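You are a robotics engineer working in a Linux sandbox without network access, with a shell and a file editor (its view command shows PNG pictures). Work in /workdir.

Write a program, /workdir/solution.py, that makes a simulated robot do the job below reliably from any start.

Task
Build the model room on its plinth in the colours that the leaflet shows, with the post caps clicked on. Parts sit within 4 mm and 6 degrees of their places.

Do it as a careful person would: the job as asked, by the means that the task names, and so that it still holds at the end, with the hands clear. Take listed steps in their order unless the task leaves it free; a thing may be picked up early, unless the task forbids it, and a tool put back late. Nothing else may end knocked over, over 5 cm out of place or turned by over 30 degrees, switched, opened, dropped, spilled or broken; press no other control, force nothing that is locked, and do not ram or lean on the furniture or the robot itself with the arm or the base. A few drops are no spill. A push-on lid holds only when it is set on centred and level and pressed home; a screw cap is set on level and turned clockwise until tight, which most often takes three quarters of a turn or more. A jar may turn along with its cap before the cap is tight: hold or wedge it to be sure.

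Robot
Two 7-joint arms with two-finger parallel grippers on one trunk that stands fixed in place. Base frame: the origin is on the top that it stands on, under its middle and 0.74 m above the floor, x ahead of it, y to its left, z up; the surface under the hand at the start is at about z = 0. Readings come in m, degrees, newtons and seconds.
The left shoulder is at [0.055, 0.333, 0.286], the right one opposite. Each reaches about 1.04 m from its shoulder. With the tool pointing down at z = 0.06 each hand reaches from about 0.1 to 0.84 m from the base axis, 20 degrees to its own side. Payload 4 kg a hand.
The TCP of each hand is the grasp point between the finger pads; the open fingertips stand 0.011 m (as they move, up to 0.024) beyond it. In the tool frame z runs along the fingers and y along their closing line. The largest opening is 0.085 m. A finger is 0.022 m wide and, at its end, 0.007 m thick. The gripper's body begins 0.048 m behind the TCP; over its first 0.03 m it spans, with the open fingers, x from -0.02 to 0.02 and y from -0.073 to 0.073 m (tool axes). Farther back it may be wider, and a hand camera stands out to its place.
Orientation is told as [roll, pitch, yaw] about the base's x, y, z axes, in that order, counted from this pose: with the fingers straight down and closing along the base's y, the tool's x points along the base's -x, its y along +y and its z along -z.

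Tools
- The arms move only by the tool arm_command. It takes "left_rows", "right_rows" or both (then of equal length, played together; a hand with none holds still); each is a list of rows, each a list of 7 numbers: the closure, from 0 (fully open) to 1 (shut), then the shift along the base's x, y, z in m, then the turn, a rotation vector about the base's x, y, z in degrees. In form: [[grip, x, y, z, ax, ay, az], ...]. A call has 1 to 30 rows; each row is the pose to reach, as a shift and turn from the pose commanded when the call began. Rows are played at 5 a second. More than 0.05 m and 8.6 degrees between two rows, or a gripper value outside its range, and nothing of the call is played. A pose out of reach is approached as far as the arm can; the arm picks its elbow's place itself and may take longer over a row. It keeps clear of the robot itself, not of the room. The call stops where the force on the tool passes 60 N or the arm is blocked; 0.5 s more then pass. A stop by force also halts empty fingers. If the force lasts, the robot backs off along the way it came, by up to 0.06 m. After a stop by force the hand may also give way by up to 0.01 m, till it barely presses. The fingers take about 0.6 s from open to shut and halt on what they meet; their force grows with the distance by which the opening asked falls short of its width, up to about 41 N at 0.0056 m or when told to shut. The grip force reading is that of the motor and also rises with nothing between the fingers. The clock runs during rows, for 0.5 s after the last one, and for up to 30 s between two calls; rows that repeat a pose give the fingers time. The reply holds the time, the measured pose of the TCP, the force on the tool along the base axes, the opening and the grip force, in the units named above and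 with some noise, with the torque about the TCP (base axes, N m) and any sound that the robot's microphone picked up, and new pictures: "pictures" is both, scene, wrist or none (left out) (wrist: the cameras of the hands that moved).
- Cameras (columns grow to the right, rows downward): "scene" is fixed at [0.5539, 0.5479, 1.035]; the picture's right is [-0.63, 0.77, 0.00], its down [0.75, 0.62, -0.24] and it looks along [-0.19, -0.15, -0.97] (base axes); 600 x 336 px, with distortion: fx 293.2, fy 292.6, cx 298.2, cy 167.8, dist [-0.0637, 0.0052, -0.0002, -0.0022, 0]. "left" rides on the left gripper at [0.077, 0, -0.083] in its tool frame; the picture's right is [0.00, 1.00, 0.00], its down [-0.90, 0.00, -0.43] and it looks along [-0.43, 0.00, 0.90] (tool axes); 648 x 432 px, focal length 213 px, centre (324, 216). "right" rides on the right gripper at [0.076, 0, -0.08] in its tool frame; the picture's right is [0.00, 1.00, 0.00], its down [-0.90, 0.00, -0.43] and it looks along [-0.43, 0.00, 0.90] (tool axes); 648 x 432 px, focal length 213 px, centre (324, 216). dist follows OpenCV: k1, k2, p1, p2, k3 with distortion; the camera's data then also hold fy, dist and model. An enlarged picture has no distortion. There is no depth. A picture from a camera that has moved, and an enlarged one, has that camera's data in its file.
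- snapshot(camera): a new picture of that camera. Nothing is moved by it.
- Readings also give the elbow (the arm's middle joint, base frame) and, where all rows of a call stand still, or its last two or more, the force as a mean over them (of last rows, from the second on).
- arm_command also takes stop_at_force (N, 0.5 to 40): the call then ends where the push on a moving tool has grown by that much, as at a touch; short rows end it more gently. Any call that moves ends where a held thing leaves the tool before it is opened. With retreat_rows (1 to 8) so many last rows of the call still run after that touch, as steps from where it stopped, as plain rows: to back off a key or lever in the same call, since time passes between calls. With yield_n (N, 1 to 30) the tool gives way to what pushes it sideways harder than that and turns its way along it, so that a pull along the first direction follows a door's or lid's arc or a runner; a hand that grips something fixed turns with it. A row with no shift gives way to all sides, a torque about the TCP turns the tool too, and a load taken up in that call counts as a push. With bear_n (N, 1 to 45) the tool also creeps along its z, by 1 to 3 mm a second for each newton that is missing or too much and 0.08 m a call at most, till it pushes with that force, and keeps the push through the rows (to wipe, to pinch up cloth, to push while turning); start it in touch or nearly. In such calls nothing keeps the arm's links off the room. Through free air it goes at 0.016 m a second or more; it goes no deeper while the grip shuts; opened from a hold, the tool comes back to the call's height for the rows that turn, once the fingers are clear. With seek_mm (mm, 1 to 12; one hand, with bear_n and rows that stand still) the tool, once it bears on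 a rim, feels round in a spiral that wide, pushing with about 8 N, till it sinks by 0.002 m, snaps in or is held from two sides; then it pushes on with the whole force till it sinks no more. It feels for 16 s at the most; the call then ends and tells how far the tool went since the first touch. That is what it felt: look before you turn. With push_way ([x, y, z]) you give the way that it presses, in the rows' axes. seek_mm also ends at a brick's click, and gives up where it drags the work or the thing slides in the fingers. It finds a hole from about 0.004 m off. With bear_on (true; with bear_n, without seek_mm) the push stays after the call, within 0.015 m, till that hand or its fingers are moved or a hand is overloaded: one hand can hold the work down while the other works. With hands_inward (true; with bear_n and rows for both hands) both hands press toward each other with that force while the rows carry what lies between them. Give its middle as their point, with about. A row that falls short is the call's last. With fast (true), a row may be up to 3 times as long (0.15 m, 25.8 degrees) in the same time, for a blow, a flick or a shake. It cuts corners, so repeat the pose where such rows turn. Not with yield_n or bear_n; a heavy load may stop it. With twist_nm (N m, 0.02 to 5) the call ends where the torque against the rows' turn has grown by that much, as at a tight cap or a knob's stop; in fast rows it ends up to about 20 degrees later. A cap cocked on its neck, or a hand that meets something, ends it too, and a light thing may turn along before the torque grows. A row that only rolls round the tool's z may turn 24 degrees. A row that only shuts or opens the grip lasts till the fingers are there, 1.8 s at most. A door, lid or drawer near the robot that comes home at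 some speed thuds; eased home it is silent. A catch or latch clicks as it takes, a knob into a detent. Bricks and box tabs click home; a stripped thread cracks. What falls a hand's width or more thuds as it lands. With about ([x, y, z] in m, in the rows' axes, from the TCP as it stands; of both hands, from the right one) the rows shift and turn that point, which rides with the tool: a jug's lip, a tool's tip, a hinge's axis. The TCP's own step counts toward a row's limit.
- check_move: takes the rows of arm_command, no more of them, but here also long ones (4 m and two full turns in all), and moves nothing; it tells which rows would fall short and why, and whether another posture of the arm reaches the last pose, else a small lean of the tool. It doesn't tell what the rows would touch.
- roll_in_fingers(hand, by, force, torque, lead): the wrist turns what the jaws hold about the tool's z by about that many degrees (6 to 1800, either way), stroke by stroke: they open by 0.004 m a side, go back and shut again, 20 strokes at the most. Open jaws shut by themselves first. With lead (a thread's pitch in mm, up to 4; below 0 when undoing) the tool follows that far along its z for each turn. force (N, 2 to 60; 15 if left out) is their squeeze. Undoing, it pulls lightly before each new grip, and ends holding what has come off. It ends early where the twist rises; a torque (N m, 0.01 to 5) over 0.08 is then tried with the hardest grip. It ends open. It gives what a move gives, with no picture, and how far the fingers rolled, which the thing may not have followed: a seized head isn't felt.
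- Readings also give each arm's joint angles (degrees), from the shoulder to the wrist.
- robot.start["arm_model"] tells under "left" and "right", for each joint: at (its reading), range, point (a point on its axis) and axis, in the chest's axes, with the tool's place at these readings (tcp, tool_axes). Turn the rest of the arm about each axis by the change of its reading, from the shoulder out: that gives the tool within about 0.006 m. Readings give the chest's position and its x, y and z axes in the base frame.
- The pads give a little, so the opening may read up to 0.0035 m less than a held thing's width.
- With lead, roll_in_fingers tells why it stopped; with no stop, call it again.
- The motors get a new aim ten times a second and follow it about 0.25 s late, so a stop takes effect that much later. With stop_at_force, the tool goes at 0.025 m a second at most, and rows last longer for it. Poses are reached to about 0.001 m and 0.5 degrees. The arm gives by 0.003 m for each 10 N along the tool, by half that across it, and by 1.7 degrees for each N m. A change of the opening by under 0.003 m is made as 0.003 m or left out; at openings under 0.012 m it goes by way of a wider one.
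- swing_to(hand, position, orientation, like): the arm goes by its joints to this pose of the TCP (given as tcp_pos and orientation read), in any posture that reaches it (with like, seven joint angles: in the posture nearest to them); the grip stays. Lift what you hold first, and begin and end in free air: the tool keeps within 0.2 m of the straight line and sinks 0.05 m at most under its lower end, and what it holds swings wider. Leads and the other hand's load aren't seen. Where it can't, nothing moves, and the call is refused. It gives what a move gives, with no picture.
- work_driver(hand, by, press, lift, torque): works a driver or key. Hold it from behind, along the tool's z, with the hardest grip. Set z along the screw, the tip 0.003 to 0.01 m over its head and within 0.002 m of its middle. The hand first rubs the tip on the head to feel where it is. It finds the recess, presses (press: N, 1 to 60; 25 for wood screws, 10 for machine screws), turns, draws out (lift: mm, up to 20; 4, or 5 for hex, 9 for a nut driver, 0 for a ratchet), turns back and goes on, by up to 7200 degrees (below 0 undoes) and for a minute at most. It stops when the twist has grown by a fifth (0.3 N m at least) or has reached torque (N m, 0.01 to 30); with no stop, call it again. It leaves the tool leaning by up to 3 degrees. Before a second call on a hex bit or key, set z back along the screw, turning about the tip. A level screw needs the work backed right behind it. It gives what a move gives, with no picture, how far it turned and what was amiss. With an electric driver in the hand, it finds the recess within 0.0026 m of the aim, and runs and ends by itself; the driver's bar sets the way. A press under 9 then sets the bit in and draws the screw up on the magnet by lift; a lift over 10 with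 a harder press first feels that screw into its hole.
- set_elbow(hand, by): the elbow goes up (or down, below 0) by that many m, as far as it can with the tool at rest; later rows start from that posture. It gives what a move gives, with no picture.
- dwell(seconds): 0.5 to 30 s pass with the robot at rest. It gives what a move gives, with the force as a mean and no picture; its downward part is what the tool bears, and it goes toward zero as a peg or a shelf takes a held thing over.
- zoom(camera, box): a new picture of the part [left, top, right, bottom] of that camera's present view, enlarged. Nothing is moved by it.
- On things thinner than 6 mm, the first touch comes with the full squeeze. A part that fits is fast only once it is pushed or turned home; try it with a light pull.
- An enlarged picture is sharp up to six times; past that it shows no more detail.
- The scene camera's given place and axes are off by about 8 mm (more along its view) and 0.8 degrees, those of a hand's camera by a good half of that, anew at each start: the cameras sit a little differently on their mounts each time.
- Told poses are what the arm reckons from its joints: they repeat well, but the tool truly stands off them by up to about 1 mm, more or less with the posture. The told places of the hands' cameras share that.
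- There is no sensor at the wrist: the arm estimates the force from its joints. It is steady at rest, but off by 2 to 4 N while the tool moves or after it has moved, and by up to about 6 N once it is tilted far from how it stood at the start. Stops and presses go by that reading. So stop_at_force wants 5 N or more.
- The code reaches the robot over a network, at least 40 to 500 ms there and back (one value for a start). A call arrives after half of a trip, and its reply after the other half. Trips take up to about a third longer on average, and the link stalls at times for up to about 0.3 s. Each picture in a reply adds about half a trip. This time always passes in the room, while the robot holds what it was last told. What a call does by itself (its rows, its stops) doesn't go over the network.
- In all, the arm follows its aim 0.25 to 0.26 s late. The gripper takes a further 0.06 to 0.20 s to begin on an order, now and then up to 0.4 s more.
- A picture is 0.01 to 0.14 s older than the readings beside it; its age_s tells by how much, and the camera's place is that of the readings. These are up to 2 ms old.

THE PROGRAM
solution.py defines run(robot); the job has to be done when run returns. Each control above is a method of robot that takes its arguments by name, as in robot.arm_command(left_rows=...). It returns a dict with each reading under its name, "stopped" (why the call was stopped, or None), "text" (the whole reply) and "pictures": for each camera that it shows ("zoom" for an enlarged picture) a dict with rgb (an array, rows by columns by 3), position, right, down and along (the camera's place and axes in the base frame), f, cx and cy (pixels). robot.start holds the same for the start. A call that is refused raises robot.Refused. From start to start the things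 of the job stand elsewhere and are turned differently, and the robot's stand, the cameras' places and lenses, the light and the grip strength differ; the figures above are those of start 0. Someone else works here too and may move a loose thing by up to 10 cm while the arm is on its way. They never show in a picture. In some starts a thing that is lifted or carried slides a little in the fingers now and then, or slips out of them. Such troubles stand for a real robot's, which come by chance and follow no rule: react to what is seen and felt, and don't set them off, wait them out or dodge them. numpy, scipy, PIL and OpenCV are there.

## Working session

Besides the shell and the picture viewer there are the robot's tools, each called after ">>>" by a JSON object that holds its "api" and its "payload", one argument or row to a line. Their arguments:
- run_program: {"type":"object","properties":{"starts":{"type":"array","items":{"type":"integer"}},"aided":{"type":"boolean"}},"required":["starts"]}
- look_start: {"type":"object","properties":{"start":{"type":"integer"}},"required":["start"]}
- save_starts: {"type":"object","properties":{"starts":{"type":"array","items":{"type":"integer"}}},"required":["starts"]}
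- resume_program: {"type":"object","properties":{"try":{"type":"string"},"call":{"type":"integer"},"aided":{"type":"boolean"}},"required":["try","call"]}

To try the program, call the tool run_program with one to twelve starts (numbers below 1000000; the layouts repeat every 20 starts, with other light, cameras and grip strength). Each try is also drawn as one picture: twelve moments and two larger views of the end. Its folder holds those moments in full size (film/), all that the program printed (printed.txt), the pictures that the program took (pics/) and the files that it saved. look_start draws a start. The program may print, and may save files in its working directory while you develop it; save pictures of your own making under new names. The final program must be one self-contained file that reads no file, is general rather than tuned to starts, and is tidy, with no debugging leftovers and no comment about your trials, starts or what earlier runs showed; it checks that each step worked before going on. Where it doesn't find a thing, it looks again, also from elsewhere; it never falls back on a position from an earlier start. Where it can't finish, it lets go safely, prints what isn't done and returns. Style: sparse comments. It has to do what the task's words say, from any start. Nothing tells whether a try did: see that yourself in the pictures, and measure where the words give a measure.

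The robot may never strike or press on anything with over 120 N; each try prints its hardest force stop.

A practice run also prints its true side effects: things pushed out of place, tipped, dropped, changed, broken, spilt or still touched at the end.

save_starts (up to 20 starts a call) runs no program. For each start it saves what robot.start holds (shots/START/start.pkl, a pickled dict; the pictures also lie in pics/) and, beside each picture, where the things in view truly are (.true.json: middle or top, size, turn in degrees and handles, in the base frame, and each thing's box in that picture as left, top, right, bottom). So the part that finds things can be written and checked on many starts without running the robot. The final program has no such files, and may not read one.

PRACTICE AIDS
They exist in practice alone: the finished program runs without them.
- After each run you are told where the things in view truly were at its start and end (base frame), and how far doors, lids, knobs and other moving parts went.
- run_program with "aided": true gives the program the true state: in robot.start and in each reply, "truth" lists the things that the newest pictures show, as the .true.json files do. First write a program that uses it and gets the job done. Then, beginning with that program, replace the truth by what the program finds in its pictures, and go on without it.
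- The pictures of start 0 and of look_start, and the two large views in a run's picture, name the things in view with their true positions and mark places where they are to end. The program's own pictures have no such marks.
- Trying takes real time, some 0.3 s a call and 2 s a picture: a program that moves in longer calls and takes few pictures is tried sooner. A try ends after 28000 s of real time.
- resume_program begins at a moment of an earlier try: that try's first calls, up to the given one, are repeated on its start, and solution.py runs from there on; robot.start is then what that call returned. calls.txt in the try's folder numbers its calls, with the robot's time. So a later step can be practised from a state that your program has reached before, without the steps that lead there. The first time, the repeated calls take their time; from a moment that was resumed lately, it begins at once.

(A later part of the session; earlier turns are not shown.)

>>> {"api": "run_program", "payload": {
  "starts": [4,7,8,9,12,17,3,6,10,1],
  "aided": true
}}

```text
start 4: the program ran to its end; ended at 757 s after 337 calls; force stops 0; side effects: none; picture: runs/046_start4/film.png
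truly, at the start (base frame, m): model plinth middle [0.366, 0.36, 0.011], turned -138.0 degrees; grooved post middle [0.28, 0.536, 0.085], turned 90.0 degrees; grooved post middle [0.28, 0.59, 0.085], turned 90.0 degrees; grooved post middle [0.28, 0.644, 0.085], turned 90.0 degrees; green dado panel middle [0.403, 0.077, 0.029], turned 85.0 degrees; blue dado panel middle [0.447, 0.073, 0.029], turned 85.0 degrees; dado rail middle [0.395, 0.59, 0.015], turned 90.0 degrees; dado rail middle [0.44, 0.59, 0.015], turned 90.0 degrees; yellow window wall middle [0.272, 0.088, 0.042], turned 85.0 degrees; pink clock wall middle [0.359, 0.08, 0.042], turned 85.0 degrees; post cap middle [0.34, 0.534, 0.017], turned 90.0 degrees; post cap middle [0.34, 0.59, 0.017], turned 90.0 degrees; post cap middle [0.34, 0.646, 0.017], turned 90.0 degrees; grey window wall middle [0.316, 0.084, 0.042], turned 85.0 degrees; wall panel rack middle [0.359, 0.08, 0.01], turned 85.0 degrees; post rack middle [0.355, 0.59, 0.014], turned 90.0 degrees
truly, at the end (base frame, m): model plinth middle [0.366, 0.36, 0.011], turned -138.0 degrees; grooved post middle [0.361, 0.258, 0.08], turned 132.0 degrees; grooved post middle [0.371, 0.462, 0.08], turned 42.0 degrees; grooved post middle [0.468, 0.355, 0.08], turned -47.0 degrees; green dado panel middle [0.404, 0.077, 0.029], turned 85.0 degrees; blue dado panel middle [0.409, 0.245, 0.014], turned -142.0 degrees; dado rail middle [0.395, 0.59, 0.015], turned 90.0 degrees; dado rail middle [0.44, 0.59, 0.015], turned 90.0 degrees; yellow window wall middle [0.272, 0.088, 0.042], turned 85.0 degrees; pink clock wall middle [0.36, 0.08, 0.042], turned 85.0 degrees; post cap middle [0.34, 0.534, 0.017], turned 90.0 degrees; post cap middle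 [0.34, 0.59, 0.017], turned 90.0 degrees; post cap middle [0.34, 0.646, 0.017], turned 90.0 degrees; dose collar middle [0.23, -0.255, 0.007], turned 90.0 degrees; plunger knob middle [0.227, -0.18, 0.013], turned 90.0 degrees; grey window wall middle [0.316, 0.084, 0.042], turned 85.0 degrees
post 2: the part slipped out of the fingers
post 3: the part slipped out of the fingers
blue dado panel: the part slipped out of the fingers
blue dado panel: the hand has no room to take the dado
blue dado panel: the hand has no room to take the dado
blue dado panel: the hand has no room to take the dado
blue dado panel: the hand has no room to take the dado
blue dado panel: the hand has no room to take the dado
blue dado panel: the hand has no room to take the dado
blue dado panel: the hand has no room to take the dado
blue dado panel: the hand has no room to take the dado
blue dado panel: the hand has no room to take the dado
blue dado panel: the hand has no room to take the dado
blue dado panel: the hand has no room to take the dado
blue dado panel: the hand has no room to take the dado
blue dado panel: the hand has no room to take the dado
blue dado panel: the hand has no room to take the dado
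blue dado panel: the hand has no room to take the dado
Not done: blue dado panel, green dado panel, left dado rail, right dado rail, pink clock wall, yellow window wall, post cap 1, post cap 2, post cap 3

start 7: the program ran to its end; ended at 479 s after 335 calls; force stops 0; side effects: none; picture: runs/046_start7/film.png
truly, at the start (base frame, m): model plinth middle [0.365, 0.381, 0.011], turned 86.0 degrees; grooved post middle [0.28, 0.536, 0.085], turned 90.0 degrees; grooved post middle [0.28, 0.59, 0.085], turned 90.0 degrees; grooved post middle [0.28, 0.644, 0.085], turned 90.0 degrees; green dado panel middle [0.413, 0.134, 0.029], turned 84.0 degrees; blue dado panel middle [0.457, 0.129, 0.029], turned 84.0 degrees; dado rail middle [0.395, 0.59, 0.015], turned 90.0 degrees; dado rail middle [0.44, 0.59, 0.015], turned 90.0 degrees; yellow window wall middle [0.282, 0.147, 0.042], turned 84.0 degrees; pink clock wall middle [0.37, 0.138, 0.042], turned 84.0 degrees; post cap middle [0.34, 0.534, 0.017], turned 90.0 degrees; post cap middle [0.331, 0.605, 0.017], turned -87.0 degrees; post cap middle [0.348, 0.659, 0.017], turned 4.0 degrees; grey window wall middle [0.326, 0.143, 0.042], turned 84.0 degrees; wall panel rack middle [0.37, 0.138, 0.01], turned 84.0 degrees; post rack middle [0.355, 0.59, 0.014], turned 90.0 degrees
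truly, at the end (base frame, m): model plinth middle [0.365, 0.381, 0.011], turned 86.0 degrees; grooved post middle [0.298, 0.458, 0.08], turned 86.0 degrees; grooved post middle [0.28, 0.589, 0.085], turned 90.0 degrees; grooved post middle [0.289, 0.314, 0.08], turned -4.0 degrees; green dado panel middle [0.413, 0.134, 0.029], turned 84.0 degrees; blue dado panel middle [0.457, 0.129, 0.029], turned 84.0 degrees; dado rail middle [0.395, 0.59, 0.015], turned 90.0 degrees; dado rail middle [0.44, 0.59, 0.015], turned 90.0 degrees; yellow window wall middle [0.282, 0.147, 0.042], turned 84.0 degrees; pink clock wall middle [0.37, 0.138, 0.042], turned 84.0 degrees; post cap middle [0.34, 0.534, 0.017], turned 90.0 degrees; post cap middle [0.331, 0.605, 0.017], turned -86.0 degrees; post cap middle [0.348, 0.659, 0.017], turned 4.0 degrees; dose collar middle [0.23, -0.255, 0.007], turned 90.0 degrees; grey window wall middle [0.326, 0.143, 0.042], turned 84.0 degrees; plunger knob middle [0.227, -0.18, 0.013], turned 90.0 degrees
post 2: the part slipped out of the fingers
post 3: the left hand did not get where it was sent
post 3: the left hand did not get where it was sent
post 3: the left hand did not get where it was sent
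post 3: the left hand did not get where it was sent
post 3: the left hand did not get where it was sent
post 3: the left hand did not get where it was sent
post 3: the left hand did not get where it was sent
post 3: the left hand did not get where it was sent
post 3: the left hand did not get where it was sent
post 3: the left hand did not get where it was sent
post 3: the left hand did not get where it was sent
post 3: the left hand did not get where it was sent
post 3: the left hand did not get where it was sent
post 3: the left hand did not get where it was sent
post 3: the left hand did not get where it was sent
post 3: the left hand did not get where it was sent
last check: the left hand did not get where it was sent
last check: the left hand did not get where it was sent
hands: the left hand did not get where it was sent
hands: the left hand did not get where it was sent
hands: the left hand did not get where it was sent
Not done: post 3, blue dado panel, green dado panel, left dado rail, right dado rail, pink clock wall, yellow window wall, post cap 1, post cap 2, post cap 3

start 8: the program ran to its end; ended at 1865 s after 830 calls; force stops 0; side effects: none; picture: runs/046_start8/film.png
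truly, at the start (base frame, m): model plinth middle [0.345, 0.358, 0.011], turned -119.0 degrees; grooved post middle [0.28, 0.536, 0.085], turned 90.0 degrees; grooved post middle [0.28, 0.59, 0.085], turned 90.0 degrees; grooved post middle [0.28, 0.644, 0.085], turned 90.0 degrees; green dado panel middle [0.377, 0.083, 0.029], turned 99.0 degrees; blue dado panel middle [0.42, 0.09, 0.029], turned 99.0 degrees; dado rail middle [0.395, 0.59, 0.015], turned 90.0 degrees; dado rail middle [0.44, 0.59, 0.015], turned 90.0 degrees; yellow window wall middle [0.246, 0.061, 0.042], turned 99.0 degrees; pink clock wall middle [0.333, 0.075, 0.042], turned 99.0 degrees; post cap middle [0.354, 0.55, 0.017], turned -11.0 degrees; post cap middle [0.34, 0.59, 0.017], turned 90.0 degrees; post cap middle [0.335, 0.684, 0.009], turned -44.0 degrees; grey window wall middle [0.29, 0.068, 0.042], turned 99.0 degrees; wall panel rack middle [0.333, 0.075, 0.01], turned 99.0 degrees; pump barrel middle [0.19, -0.1, 0.048], turned 90.0 degrees
truly, at the end (base frame, m): model plinth middle [0.345, 0.358, 0.011], turned -119.0 degrees; grooved post middle [0.317, 0.456, 0.08], turned 61.0 degrees; grooved post middle [0.373, 0.26, 0.08], turned -29.0 degrees; grooved post middle [0.443, 0.386, 0.08], turned 151.0 degrees; green dado panel middle [0.407, 0.323, 0.043], turned -119.0 degrees; blue dado panel middle [0.38, 0.421, 0.043], turned 151.0 degrees; dado rail middle [0.408, 0.323, 0.071], turned -119.0 degrees; dado rail middle [0.38, 0.421, 0.071], turned -29.0 degrees; yellow window wall middle [0.408, 0.323, 0.112], turned -119.0 degrees; pink clock wall middle [0.38, 0.421, 0.112], turned 151.0 degrees; post cap middle [0.443, 0.386, 0.157], turned -73.0 degrees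; post cap middle [0.373, 0.26, 0.157], turned 139.0 degrees; post cap middle [0.317, 0.456, 0.157], turned 16.0 degrees; dose collar middle [0.23, -0.255, 0.007], turned 90.0 degrees; plunger knob middle [0.227, -0.18, 0.013], turned 90.0 degrees; barrel cap middle [0.16, -0.22, 0.009], turned 90.0 degrees
post 1: the part slipped out of the fingers
post 2: the hand has no room to take the post
post 2: the hand has no room to take the post
post 2: the hand has no room to take the post
post 2: the hand has no room to take the post
post 2: the fingers met something beside the post
post 2: the fingers met something beside the post
post 2: the post is not where it was
post 2: the post is not where it was
post 2: the post is not where it was
post 3: the post is not where it was
yellow window wall: the part slipped out of the fingers
post cap 1: the part slipped out of the fingers
post cap 2: the part slipped out of the fingers
The model room is built.

start 9: the program ran to its end; ended at 1273 s after 598 calls; force stops 0; side effects: none; picture: runs/046_start9/film.png
truly, at the start (base frame, m): model plinth middle [0.328, 0.334, 0.011], turned 167.0 degrees; grooved post middle [0.28, 0.536, 0.085], turned 90.0 degrees; grooved post middle [0.28, 0.59, 0.085], turned 90.0 degrees; grooved post middle [0.28, 0.644, 0.085], turned 90.0 degrees; green dado panel middle [0.405, 0.056, 0.029], turned 80.0 degrees; blue dado panel middle [0.449, 0.048, 0.029], turned 80.0 degrees; dado rail middle [0.395, 0.59, 0.015], turned 90.0 degrees; dado rail middle [0.44, 0.59, 0.015], turned 90.0 degrees; yellow window wall middle [0.275, 0.079, 0.042], turned 80.0 degrees; pink clock wall middle [0.362, 0.064, 0.042], turned 80.0 degrees; post cap middle [0.331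, 0.716, 0.009], turned -48.0 degrees; post cap middle [0.389, 0.741, 0.009], turned -179.0 degrees; post cap middle [0.351, 0.625, 0.017], turned 14.0 degrees; grey window wall middle [0.319, 0.072, 0.042], turned 80.0 degrees; folded teal t-shirt middle [0.12, 0.725, 0.031], turned 91.0 degrees; wall panel rack middle [0.362, 0.064, 0.01], turned 80.0 degrees
truly, at the end (base frame, m): model plinth middle [0.361, 0.317, 0.011], turned 167.0 degrees; grooved post middle [0.415, 0.231, 0.08], turned -13.0 degrees; grooved post middle [0.447, 0.371, 0.08], turned -12.0 degrees; grooved post middle [0.275, 0.263, 0.08], turned -13.0 degrees; green dado panel middle [0.345, 0.247, 0.043], turned -13.0 degrees; blue dado panel middle [0.431, 0.301, 0.043], turned 77.0 degrees; dado rail middle [0.345, 0.247, 0.071], turned -13.0 degrees; dado rail middle [0.431, 0.301, 0.071], turned 77.0 degrees; yellow window wall middle [0.345, 0.246, 0.112], turned 167.0 degrees; pink clock wall middle [0.431, 0.301, 0.112], turned -103.0 degrees; post cap middle [0.415, 0.231, 0.157], turned 14.0 degrees; post cap middle [0.447, 0.371, 0.157], turned -27.0 degrees; post cap middle [0.275, 0.263, 0.157], turned -124.0 degrees; dose collar middle [0.23, -0.255, 0.007], turned 90.0 degrees; plunger knob middle [0.227, -0.18, 0.013], turned 90.0 degrees; grey window wall middle [0.318, 0.072, 0.042], turned 80.0 degrees
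left dado rail: the part slipped out of the fingers
right dado rail: the part slipped out of the fingers
post cap 2: the part slipped out of the fingers
post cap 2: the cap cannot be set down
post cap 2: the cap cannot be set down
The model room is built.

start 12: the program ran to its end; ended at 1171 s after 618 calls; force stops 0; side effects: none; picture: runs/046_start12/film.png
truly, at the start (base frame, m): model plinth middle [0.33, 0.376, 0.011], turned 90.0 degrees; grooved post middle [0.28, 0.536, 0.085], turned 90.0 degrees; grooved post middle [0.28, 0.59, 0.085], turned 90.0 degrees; grooved post middle [0.28, 0.644, 0.085], turned 90.0 degrees; green dado panel middle [0.362, 0.08, 0.029], turned 58.0 degrees; blue dado panel middle [0.399, 0.056, 0.029], turned 58.0 degrees; dado rail middle [0.395, 0.59, 0.015], turned 90.0 degrees; dado rail middle [0.458, 0.514, 0.015], turned 83.0 degrees; yellow window wall middle [0.249, 0.149, 0.042], turned 58.0 degrees; pink clock wall middle [0.324, 0.103, 0.042], turned 58.0 degrees; post cap middle [0.34, 0.534, 0.017], turned 90.0 degrees; post cap middle [0.34, 0.59, 0.017], turned 90.0 degrees; post rack middle [0.355, 0.59, 0.014], turned 90.0 degrees; grey window wall middle [0.287, 0.126, 0.042], turned 58.0 degrees; wall panel rack middle [0.324, 0.103, 0.01], turned 58.0 degrees; pump barrel middle [0.19, -0.1, 0.048], turned 90.0 degrees
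truly, at the end (base frame, m): model plinth middle [0.38, 0.314, 0.011], turned 88.0 degrees; grooved post middle [0.449, 0.239, 0.08], turned 88.0 degrees; grooved post middle [0.311, 0.389, 0.08], turned -2.0 degrees; grooved post middle [0.305, 0.245, 0.08], turned -93.0 degrees; green dado panel middle [0.308, 0.317, 0.043], turned -92.0 degrees; blue dado panel middle [0.377, 0.242, 0.043], turned 177.0 degrees; dado rail middle [0.308, 0.316, 0.071], turned 88.0 degrees; dado rail middle [0.377, 0.241, 0.071], turned 177.0 degrees; yellow window wall middle [0.308, 0.317, 0.112], turned 88.0 degrees; pink clock wall middle [0.377, 0.241, 0.112], turned 178.0 degrees; post cap middle [0.305, 0.245, 0.157], turned -153.0 degrees; post cap middle [0.311, 0.389, 0.157], turned 162.0 degrees; post cap middle [0.449, 0.239, 0.157], turned 107.0 degrees; dose collar middle [0.23, -0.255, 0.007], turned 90.0 degrees; grey window wall middle [0.287, 0.126, 0.042], turned 58.0 degrees; plunger knob middle [0.227, -0.18, 0.013], turned 90.0 degrees
post 2: the part slipped out of the fingers
green dado panel: the part slipped out of the fingers
pink clock wall: the part slipped out of the fingers
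post cap 1: the part slipped out of the fingers
The model room is built.

start 17: the program ran to its end; ended at 539 s after 341 calls; force stops 0; side effects: none; picture: runs/046_start17/film.png
truly, at the start (base frame, m): model plinth middle [0.341, 0.36, 0.011], turned -155.0 degrees; grooved post middle [0.28, 0.536, 0.085], turned 90.0 degrees; grooved post middle [0.28, 0.59, 0.085], turned 90.0 degrees; grooved post middle [0.28, 0.644, 0.085], turned 90.0 degrees; green dado panel middle [0.406, 0.075, 0.029], turned 93.0 degrees; blue dado panel middle [0.45, 0.077, 0.029], turned 93.0 degrees; dado rail middle [0.395, 0.59, 0.015], turned 90.0 degrees; dado rail middle [0.44, 0.59, 0.015], turned 90.0 degrees; yellow window wall middle [0.274, 0.068, 0.042], turned 93.0 degrees; pink clock wall middle [0.362, 0.072, 0.042], turned 93.0 degrees; post cap middle [0.324, 0.546, 0.017], turned 32.0 degrees; post cap middle [0.358, 0.601, 0.017], turned -135.0 degrees; post cap middle [0.34, 0.646, 0.017], turned 90.0 degrees; grey window wall middle [0.318, 0.07, 0.042], turned 93.0 degrees; wall panel rack middle [0.362, 0.072, 0.01], turned 93.0 degrees; folded teal t-shirt middle [0.12, 0.725, 0.031], turned 91.0 degrees
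truly, at the end (base frame, m): model plinth middle [0.341, 0.36, 0.011], turned -155.0 degrees; grooved post middle [0.307, 0.264, 0.08], turned -155.0 degrees; grooved post middle [0.28, 0.59, 0.085], turned 90.0 degrees; grooved post middle [0.437, 0.325, 0.08], turned -65.0 degrees; green dado panel middle [0.406, 0.075, 0.029], turned 93.0 degrees; blue dado panel middle [0.45, 0.077, 0.029], turned 93.0 degrees; dado rail middle [0.395, 0.59, 0.015], turned 90.0 degrees; dado rail middle [0.44, 0.59, 0.015], turned 90.0 degrees; yellow window wall middle [0.274, 0.068, 0.042], turned 93.0 degrees; pink clock wall middle [0.362, 0.072, 0.042], turned 93.0 degrees; post cap middle [0.324, 0.546, 0.017], turned 32.0 degrees; post cap middle [0.358, 0.601, 0.017], turned -135.0 degrees; post cap middle [0.34, 0.646, 0.017], turned 90.0 degrees; dose collar middle [0.23, -0.255, 0.007], turned 90.0 degrees; plunger knob middle [0.227, -0.18, 0.013], turned 90.0 degrees; barrel cap middle [0.16, -0.22, 0.009], turned 90.0 degrees
post 2: the part slipped out of the fingers
post 3: the left hand did not get where it was sent
post 3: the left hand did not get where it was sent
post 3: the left hand did not get where it was sent
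post 3: the left hand did not get where it was sent
post 3: the left hand did not get where it was sent
post 3: the left hand did not get where it was sent
post 3: the left hand did not get where it was sent
post 3: the left hand did not get where it was sent
post 3: the left hand did not get where it was sent
post 3: the left hand did not get where it was sent
post 3: the left hand did not get where it was sent
post 3: the left hand did not get where it was sent
post 3: the left hand did not get where it was sent
post 3: the left hand did not get where it was sent
post 3: the left hand did not get where it was sent
post 3: the left hand did not get where it was sent
last check: the left hand did not get where it was sent
last check: the left hand did not get where it was sent
hands: the left hand did not get where it was sent
hands: the left hand did not get where it was sent
hands: the left hand did not get where it was sent
Not done: post 3, blue dado panel, green dado panel, left dado rail, right dado rail, pink clock wall, yellow window wall, post cap 1, post cap 2, post cap 3

start 3: the program ran to its end; ended at 1033 s after 474 calls; force stops 0; side effects: none; picture: runs/046_start3/film.png
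truly, at the start (base frame, m): model plinth middle [0.355, 0.353, 0.011], turned 29.0 degrees; grooved post middle [0.28, 0.536, 0.085], turned 90.0 degrees; grooved post middle [0.28, 0.59, 0.085], turned 90.0 degrees; grooved post middle [0.28, 0.644, 0.085], turned 90.0 degrees; green dado panel middle [0.4, 0.077, 0.029], turned 105.0 degrees; blue dado panel middle [0.442, 0.088, 0.029], turned 105.0 degrees; dado rail middle [0.395, 0.59, 0.015], turned 90.0 degrees; dado rail middle [0.44, 0.59, 0.015], turned 90.0 degrees; yellow window wall middle [0.273, 0.042, 0.042], turned 105.0 degrees; pink clock wall middle [0.358, 0.065, 0.042], turned 105.0 degrees; post cap middle [0.34, 0.534, 0.017], turned 90.0 degrees; post cap middle [0.354, 0.58, 0.017], turned 71.0 degrees; post cap middle [0.357, 0.629, 0.017], turned -132.0 degrees; grey window wall middle [0.315, 0.054, 0.042], turned 105.0 degrees; wall panel rack middle [0.358, 0.065, 0.01], turned 105.0 degrees; post rack middle [0.355, 0.59, 0.014], turned 90.0 degrees
truly, at the end (base frame, m): model plinth middle [0.373, 0.357, 0.011], turned 29.0 degrees; grooved post middle [0.275, 0.385, 0.08], turned 29.0 degrees; grooved post middle [0.4, 0.456, 0.08], turned 29.0 degrees; grooved post middle [0.345, 0.259, 0.08], turned -61.0 degrees; green dado panel middle [0.337, 0.42, 0.043], turned -151.0 degrees; blue dado panel middle [0.31, 0.322, 0.043], turned 119.0 degrees; dado rail middle [0.31, 0.322, 0.071], turned -61.0 degrees; dado rail middle [0.338, 0.42, 0.071], turned 29.0 degrees; yellow window wall middle [0.337, 0.421, 0.112], turned -151.0 degrees; pink clock wall middle [0.31, 0.322, 0.112], turned 119.0 degrees; post cap middle [0.275, 0.385, 0.157], turned 120.0 degrees;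 post cap middle [0.345, 0.259, 0.157], turned -141.0 degrees; post cap middle [0.4, 0.456, 0.157], turned -138.0 degrees; dose collar middle [0.23, -0.255, 0.007], turned 90.0 degrees; plunger knob middle [0.227, -0.18, 0.013], turned 90.0 degrees; barrel cap middle [0.16, -0.22, 0.009], turned 90.0 degrees
post cap 1: the part slipped out of the fingers
The model room is built.

start 6: the program ran to its end; ended at 1402 s after 751 calls; force stops 0; side effects: none; picture: runs/046_start6/film.png
truly, at the start (base frame, m): model plinth middle [0.322, 0.36, 0.011], turned 155.0 degrees; grooved post middle [0.293, 0.552, 0.085], turned 83.0 degrees; grooved post middle [0.3, 0.605, 0.085], turned 83.0 degrees; grooved post middle [0.307, 0.659, 0.085], turned 83.0 degrees; green dado panel middle [0.401, 0.108, 0.029], turned 109.0 degrees; blue dado panel middle [0.442, 0.122, 0.029], turned 109.0 degrees; dado rail middle [0.42, 0.635, 0.015], turned 83.0 degrees; dado rail middle [0.459, 0.585, 0.015], turned 83.0 degrees; yellow window wall middle [0.276, 0.065, 0.042], turned 109.0 degrees; pink clock wall middle [0.359, 0.094, 0.042], turned 109.0 degrees; post cap middle [0.378, 0.602, 0.017], turned 83.0 degrees; post cap middle [0.404, 0.536, 0.017], turned -43.0 degrees; post cap middle [0.367, 0.653, 0.017], turned 83.0 degrees; grey window wall middle [0.317, 0.08, 0.042], turned 109.0 degrees; wall panel rack middle [0.359, 0.094, 0.01], turned 109.0 degrees; post rack middle [0.374, 0.596, 0.014], turned 83.0 degrees
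truly, at the end (base frame, m): model plinth middle [0.382, 0.359, 0.011], turned 155.0 degrees; grooved post middle [0.417, 0.263, 0.08], turned -25.0 degrees; grooved post middle [0.478, 0.394, 0.08], turned 66.0 degrees; grooved post middle [0.286, 0.324, 0.08], turned -25.0 degrees; green dado panel middle [0.352, 0.294, 0.043], turned 155.0 degrees; blue dado panel middle [0.447, 0.328, 0.043], turned 65.0 degrees; dado rail middle [0.352, 0.293, 0.071], turned -25.0 degrees; dado rail middle [0.447, 0.328, 0.071], turned -115.0 degrees; yellow window wall middle [0.352, 0.294, 0.112], turned 155.0 degrees; pink clock wall middle [0.447, 0.328, 0.112], turned 65.0 degrees; post cap middle [0.478, 0.394, 0.157], turned 3.0 degrees; post cap middle [0.286, 0.324, 0.157], turned -113.0 degrees; post cap middle [0.417, 0.263, 0.157], turned -3.0 degrees; dose collar middle [0.23, -0.255, 0.007], turned 90.0 degrees; plunger knob middle [0.227, -0.18, 0.013], turned 90.0 degrees; grey window wall middle [0.317, 0.08, 0.042], turned 109.0 degrees
post 1: the part slipped out of the fingers
blue dado panel: the part slipped out of the fingers
green dado panel: the part slipped out of the fingers
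left dado rail: the part slipped out of the fingers
left dado rail: the rail had to be slid clear first
right dado rail: the part slipped out of the fingers
right dado rail: the other hand did not get the rail
right dado rail: the other hand did not get the rail
pink clock wall: the part slipped out of the fingers
yellow window wall: the part slipped out of the fingers
post cap 3: the part slipped out of the fingers
The model room is built.

start 10: the program ran to its end; ended at 673 s after 284 calls; force stops 0; side effects: none; picture: runs/046_start10/film.png
truly, at the start (base frame, m): model plinth middle [0.394, -0.337, 0.011], turned -18.0 degrees; grooved post middle [0.38, -0.164, 0.085], turned 90.0 degrees; grooved post middle [0.38, -0.11, 0.085], turned 90.0 degrees; grooved post middle [0.38, -0.056, 0.085], turned 90.0 degrees; green dado panel middle [0.514, -0.578, 0.029], turned 101.0 degrees; blue dado panel middle [0.557, -0.57, 0.029], turned 101.0 degrees; dado rail middle [0.495, -0.11, 0.015], turned 90.0 degrees; dado rail middle [0.54, -0.11, 0.015], turned 90.0 degrees; yellow window wall middle [0.385, -0.602, 0.042], turned 101.0 degrees; pink clock wall middle [0.471, -0.586, 0.042], turned 101.0 degrees; post cap middle [0.422, -0.169, 0.017], turned 162.0 degrees; post cap middle [0.455, -0.113, 0.017], turned -31.0 degrees; post cap middle [0.425, -0.054, 0.017], turned -50.0 degrees; grey window wall middle [0.428, -0.594, 0.042], turned 101.0 degrees; wall panel rack middle [0.471, -0.586, 0.01], turned 101.0 degrees; post rack middle [0.455, -0.11, 0.014], turned 90.0 degrees
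truly, at the end (base frame, m): model plinth middle [0.394, -0.338, 0.011], turned -18.0 degrees; grooved post middle [0.484, -0.291, 0.08], turned -108.0 degrees; grooved post middle [0.345, -0.248, 0.081], turned -108.0 degrees; grooved post middle [0.391, -0.228, 0.071], turned 5.0 degrees; green dado panel middle [0.514, -0.578, 0.029], turned 101.0 degrees; blue dado panel middle [0.557, -0.57, 0.029], turned 101.0 degrees; dado rail middle [0.495, -0.11, 0.015], turned 90.0 degrees; dado rail middle [0.54, -0.11, 0.015], turned 90.0 degrees; yellow window wall middle [0.385, -0.602, 0.042], turned 101.0 degrees; pink clock wall middle [0.471, -0.586, 0.042], turned 101.0 degrees; post cap middle [0.422, -0.169, 0.017], turned 162.0 degrees; post cap middle [0.455, -0.113, 0.017], turned -31.0 degrees; post cap middle [0.425, -0.054, 0.017], turned -50.0 degrees; roller cage middle [0.315, 0.27, 0.024], turned 90.0 degrees; roller sleeve middle [0.225, 0.225, 0.051], turned 90.0 degrees; roller frame middle [0.188, 0.44, 0.093], turned 180.0 degrees
post 2: the part slipped out of the fingers
post 3: the hand has no room to take the post
post 3: the hand has no room to take the post
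post 3: the hand has no room to take the post
post 3: the hand has no room to take the post
post 3: the hand has no room to take the post
post 3: the hand has no room to take the post
post 3: the hand has no room to take the post
post 3: the hand has no room to take the post
post 3: the hand has no room to take the post
post 3: the hand has no room to take the post
post 3: the hand has no room to take the post
post 3: the hand has no room to take the post
post 3: the hand has no room to take the post
post 3: the hand has no room to take the post
post 3: the hand has no room to take the post
post 3: the hand has no room to take the post
Not done: post 3, blue dado panel, green dado panel, left dado rail, right dado rail, pink clock wall, yellow window wall, post cap 1, post cap 2, post cap 3

start 1: the program ran to its end; ended at 1744 s after 630 calls; force stops 0; side effects: none; picture: runs/046_start1/film.png
truly, at the start (base frame, m): model plinth middle [0.246, 0.408, 0.011], turned -180.0 degrees; grooved post middle [0.17, 0.214, 0.085], turned -90.0 degrees; grooved post middle [0.17, 0.16, 0.085], turned -90.0 degrees; grooved post middle [0.17, 0.106, 0.085], turned -90.0 degrees; green dado panel middle [0.031, 0.638, 0.029], turned -86.0 degrees; blue dado panel middle [-0.013, 0.635, 0.029], turned -86.0 degrees; dado rail middle [0.055, 0.16, 0.015], turned -90.0 degrees; dado rail middle [0.01, 0.16, 0.015], turned -90.0 degrees; yellow window wall middle [0.162, 0.647, 0.042], turned -86.0 degrees; pink clock wall middle [0.074, 0.641, 0.042], turned -86.0 degrees; post cap middle [0.11, 0.216, 0.017], turned -90.0 degrees; teal t-shirt middle [0.383, 0.6, 0.032], its own corners (two of the hem, then the upper outer ends) [[0.304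, 0.595, 0.001], [0.376, 0.604, 0.001], [0.432, 0.501, 0.001], [0.328, 0.676, 0.001]], the middle of its top edge [0.467, 0.577, 0.005], 20% lying open; folded teal t-shirt middle [0.33, 0.025, 0.031], turned -89.0 degrees; folded teal t-shirt middle [0.34, 0.029, 0.01], turned -91.0 degrees; leaflet middle [0.647, 0.355, 0.133], turned -92.0 degrees; roller sleeve middle [0.325, -0.175, 0.051], turned -90.0 degrees
truly, at the end (base frame, m): model plinth middle [0.356, 0.379, 0.011], turned 178.0 degrees; grooved post middle [0.431, 0.448, 0.08], turned -92.0 degrees; grooved post middle [0.281, 0.31, 0.08], turned -2.0 degrees; grooved post middle [0.425, 0.304, 0.08], turned -93.0 degrees; green dado panel middle [0.353, 0.307, 0.043], turned 178.0 degrees; blue dado panel middle [0.428, 0.375, 0.043], turned 88.0 degrees; dado rail middle [0.428, 0.376, 0.071], turned 88.0 degrees; dado rail middle [0.333, 0.346, 0.028], turned -10.0 degrees; yellow window wall middle [0.163, 0.647, 0.042], turned -86.0 degrees; pink clock wall middle [0.075, 0.641, 0.042], turned -86.0 degrees; post cap middle [0.111, 0.216, 0.017], turned -90.0 degrees; post cap middle [0.127, 0.15, 0.017], turned -70.0 degrees; post cap middle [0.096, 0.072, 0.013], turned 14.0 degrees; roller frame middle [0.362, -0.39, 0.093], turned 0.0 degrees; roller sleeve middle [0.325, -0.175, 0.051], turned -90.0 degrees; flanged roller hub middle [0.305, -0.29, 0.009], turned -90.0 degrees
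post 3: the hand has no room to take the post
blue dado panel: the part slipped out of the fingers
green dado panel: the part slipped out of the fingers
right dado rail: the part slipped out of the fingers
right dado rail: the rail had to be slid clear first
right dado rail: the rail had to be slid clear first
right dado rail: the rail had to be slid clear first
right dado rail: the rail had to be slid clear first
right dado rail: the rail had to be slid clear first
right dado rail: the rail had to be slid clear first
right dado rail: the rail had to be slid clear first
right dado rail: the rail had to be slid clear first
right dado rail: the rail had to be slid clear first
right dado rail: the rail had to be slid clear first
right dado rail: the rail had to be slid clear first
right dado rail: the rail had to be slid clear first
right dado rail: the rail had to be slid clear first
right dado rail: the rail had to be slid clear first
right dado rail: the rail had to be slid clear first
Not done: right dado rail, pink clock wall, yellow window wall, post cap 1, post cap 2, post cap 3
```

```bash
cd /workdir && ls runs | tail -15 && wc -l dev/src/* && cat dev/stress.py && cat dev/sm.sh
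```

```text
044_start328
044_start329
044_start331
044_start332
045_start320
046_start1
046_start10
046_start12
046_start17
046_start3
046_start4
046_start6
046_start7
046_start8
046_start9
   196 dev/src/p1_geometry.py
   182 dev/src/p2_parts.py
   439 dev/src/p3_vision.py
   270 dev/src/p4_arm.py
   184 dev/src/p5_plan.py
   282 dev/src/p6_job.py
   618 dev/src/p7_build.py
  2171 total
_rng = np.random.default_rng()
_D = dict(left=None, step=None, count=0)
_take_up, _play, _do = Builder.take_up, Arm.play, Builder.do
def _marked_do(self, name, *a):
    if name != _D['step']:
        _D['step'], _D['want'] = name, _rng.random() < 0.36
    return _do(self, name, *a)
Builder.do = _marked_do
_pick2 = Builder.pick
def _marked_pick(self, *a):
    _pick2(self, *a)
    if _D.get('want') and not self.lent:
        _D['want'], _D['left'] = False, (int(_rng.integers(2, 4)) if _rng.random() < 0.35 else int(_rng.integers(4, 26)))
Builder.pick = _marked_pick
def _dropping_play(self, poses, **options):
    if _D['left'] is None or not self.holding or options:
        return _play(self, poses, **options)
    if len(poses) < _D['left'] and (len(poses) < 5 or _D['left'] < 4):
        _D['left'] -= len(poses)
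        return _play(self, poses)
    k = min(_D['left'], len(poses)); _D['left'] = None
    if k > 3: _play(self, poses[:k - 3])
    last = poses[max(0, k - 3):k]; rows = self.rows(last); begun = self.aim
    rows[-1][0] = 1 - (self.width + 0.006) / WIDE_OPEN
    self.track(self.link.call('arm_command', **{f'{self.side}_rows': rows}, pictures='none'), begun, last, False)
    _say('STRESS drop at', _v(self.pose[:3, 3], d=0))
    self.holding, self.opening = False, self.width
    raise Dropped('the part slipped out of the fingers')
Arm.play = _dropping_play
#!/bin/bash
# sm.sh RUNPREFIX : troubles and scores
for d in /workdir/runs/$1*; do echo "## $(basename $d) calls $(wc -l < $d/calls.txt) insp $(grep -c 'inspect ->' $d/log.txt) sweeps $(grep -c 'sweep ->' $d/log.txt) minhold $(grep -o 'measure_hold -> [a-z]*/[a-z]* q[0-9.]*' $d/log.txt | awk '{k=substr($3,1,4); q=substr($4,2); if(!(k in m)||q<m[k])m[k]=q} END{for(k in m)printf "%s%s ",k,m[k]}')"
grep -h "!!\|SCORE\|-> False\|NONE\|Error\|put_aside ->\|set_down ->\|hand_over ->\|\] *drag" $d/log.txt | cut -c1-${2:-150}; done
```

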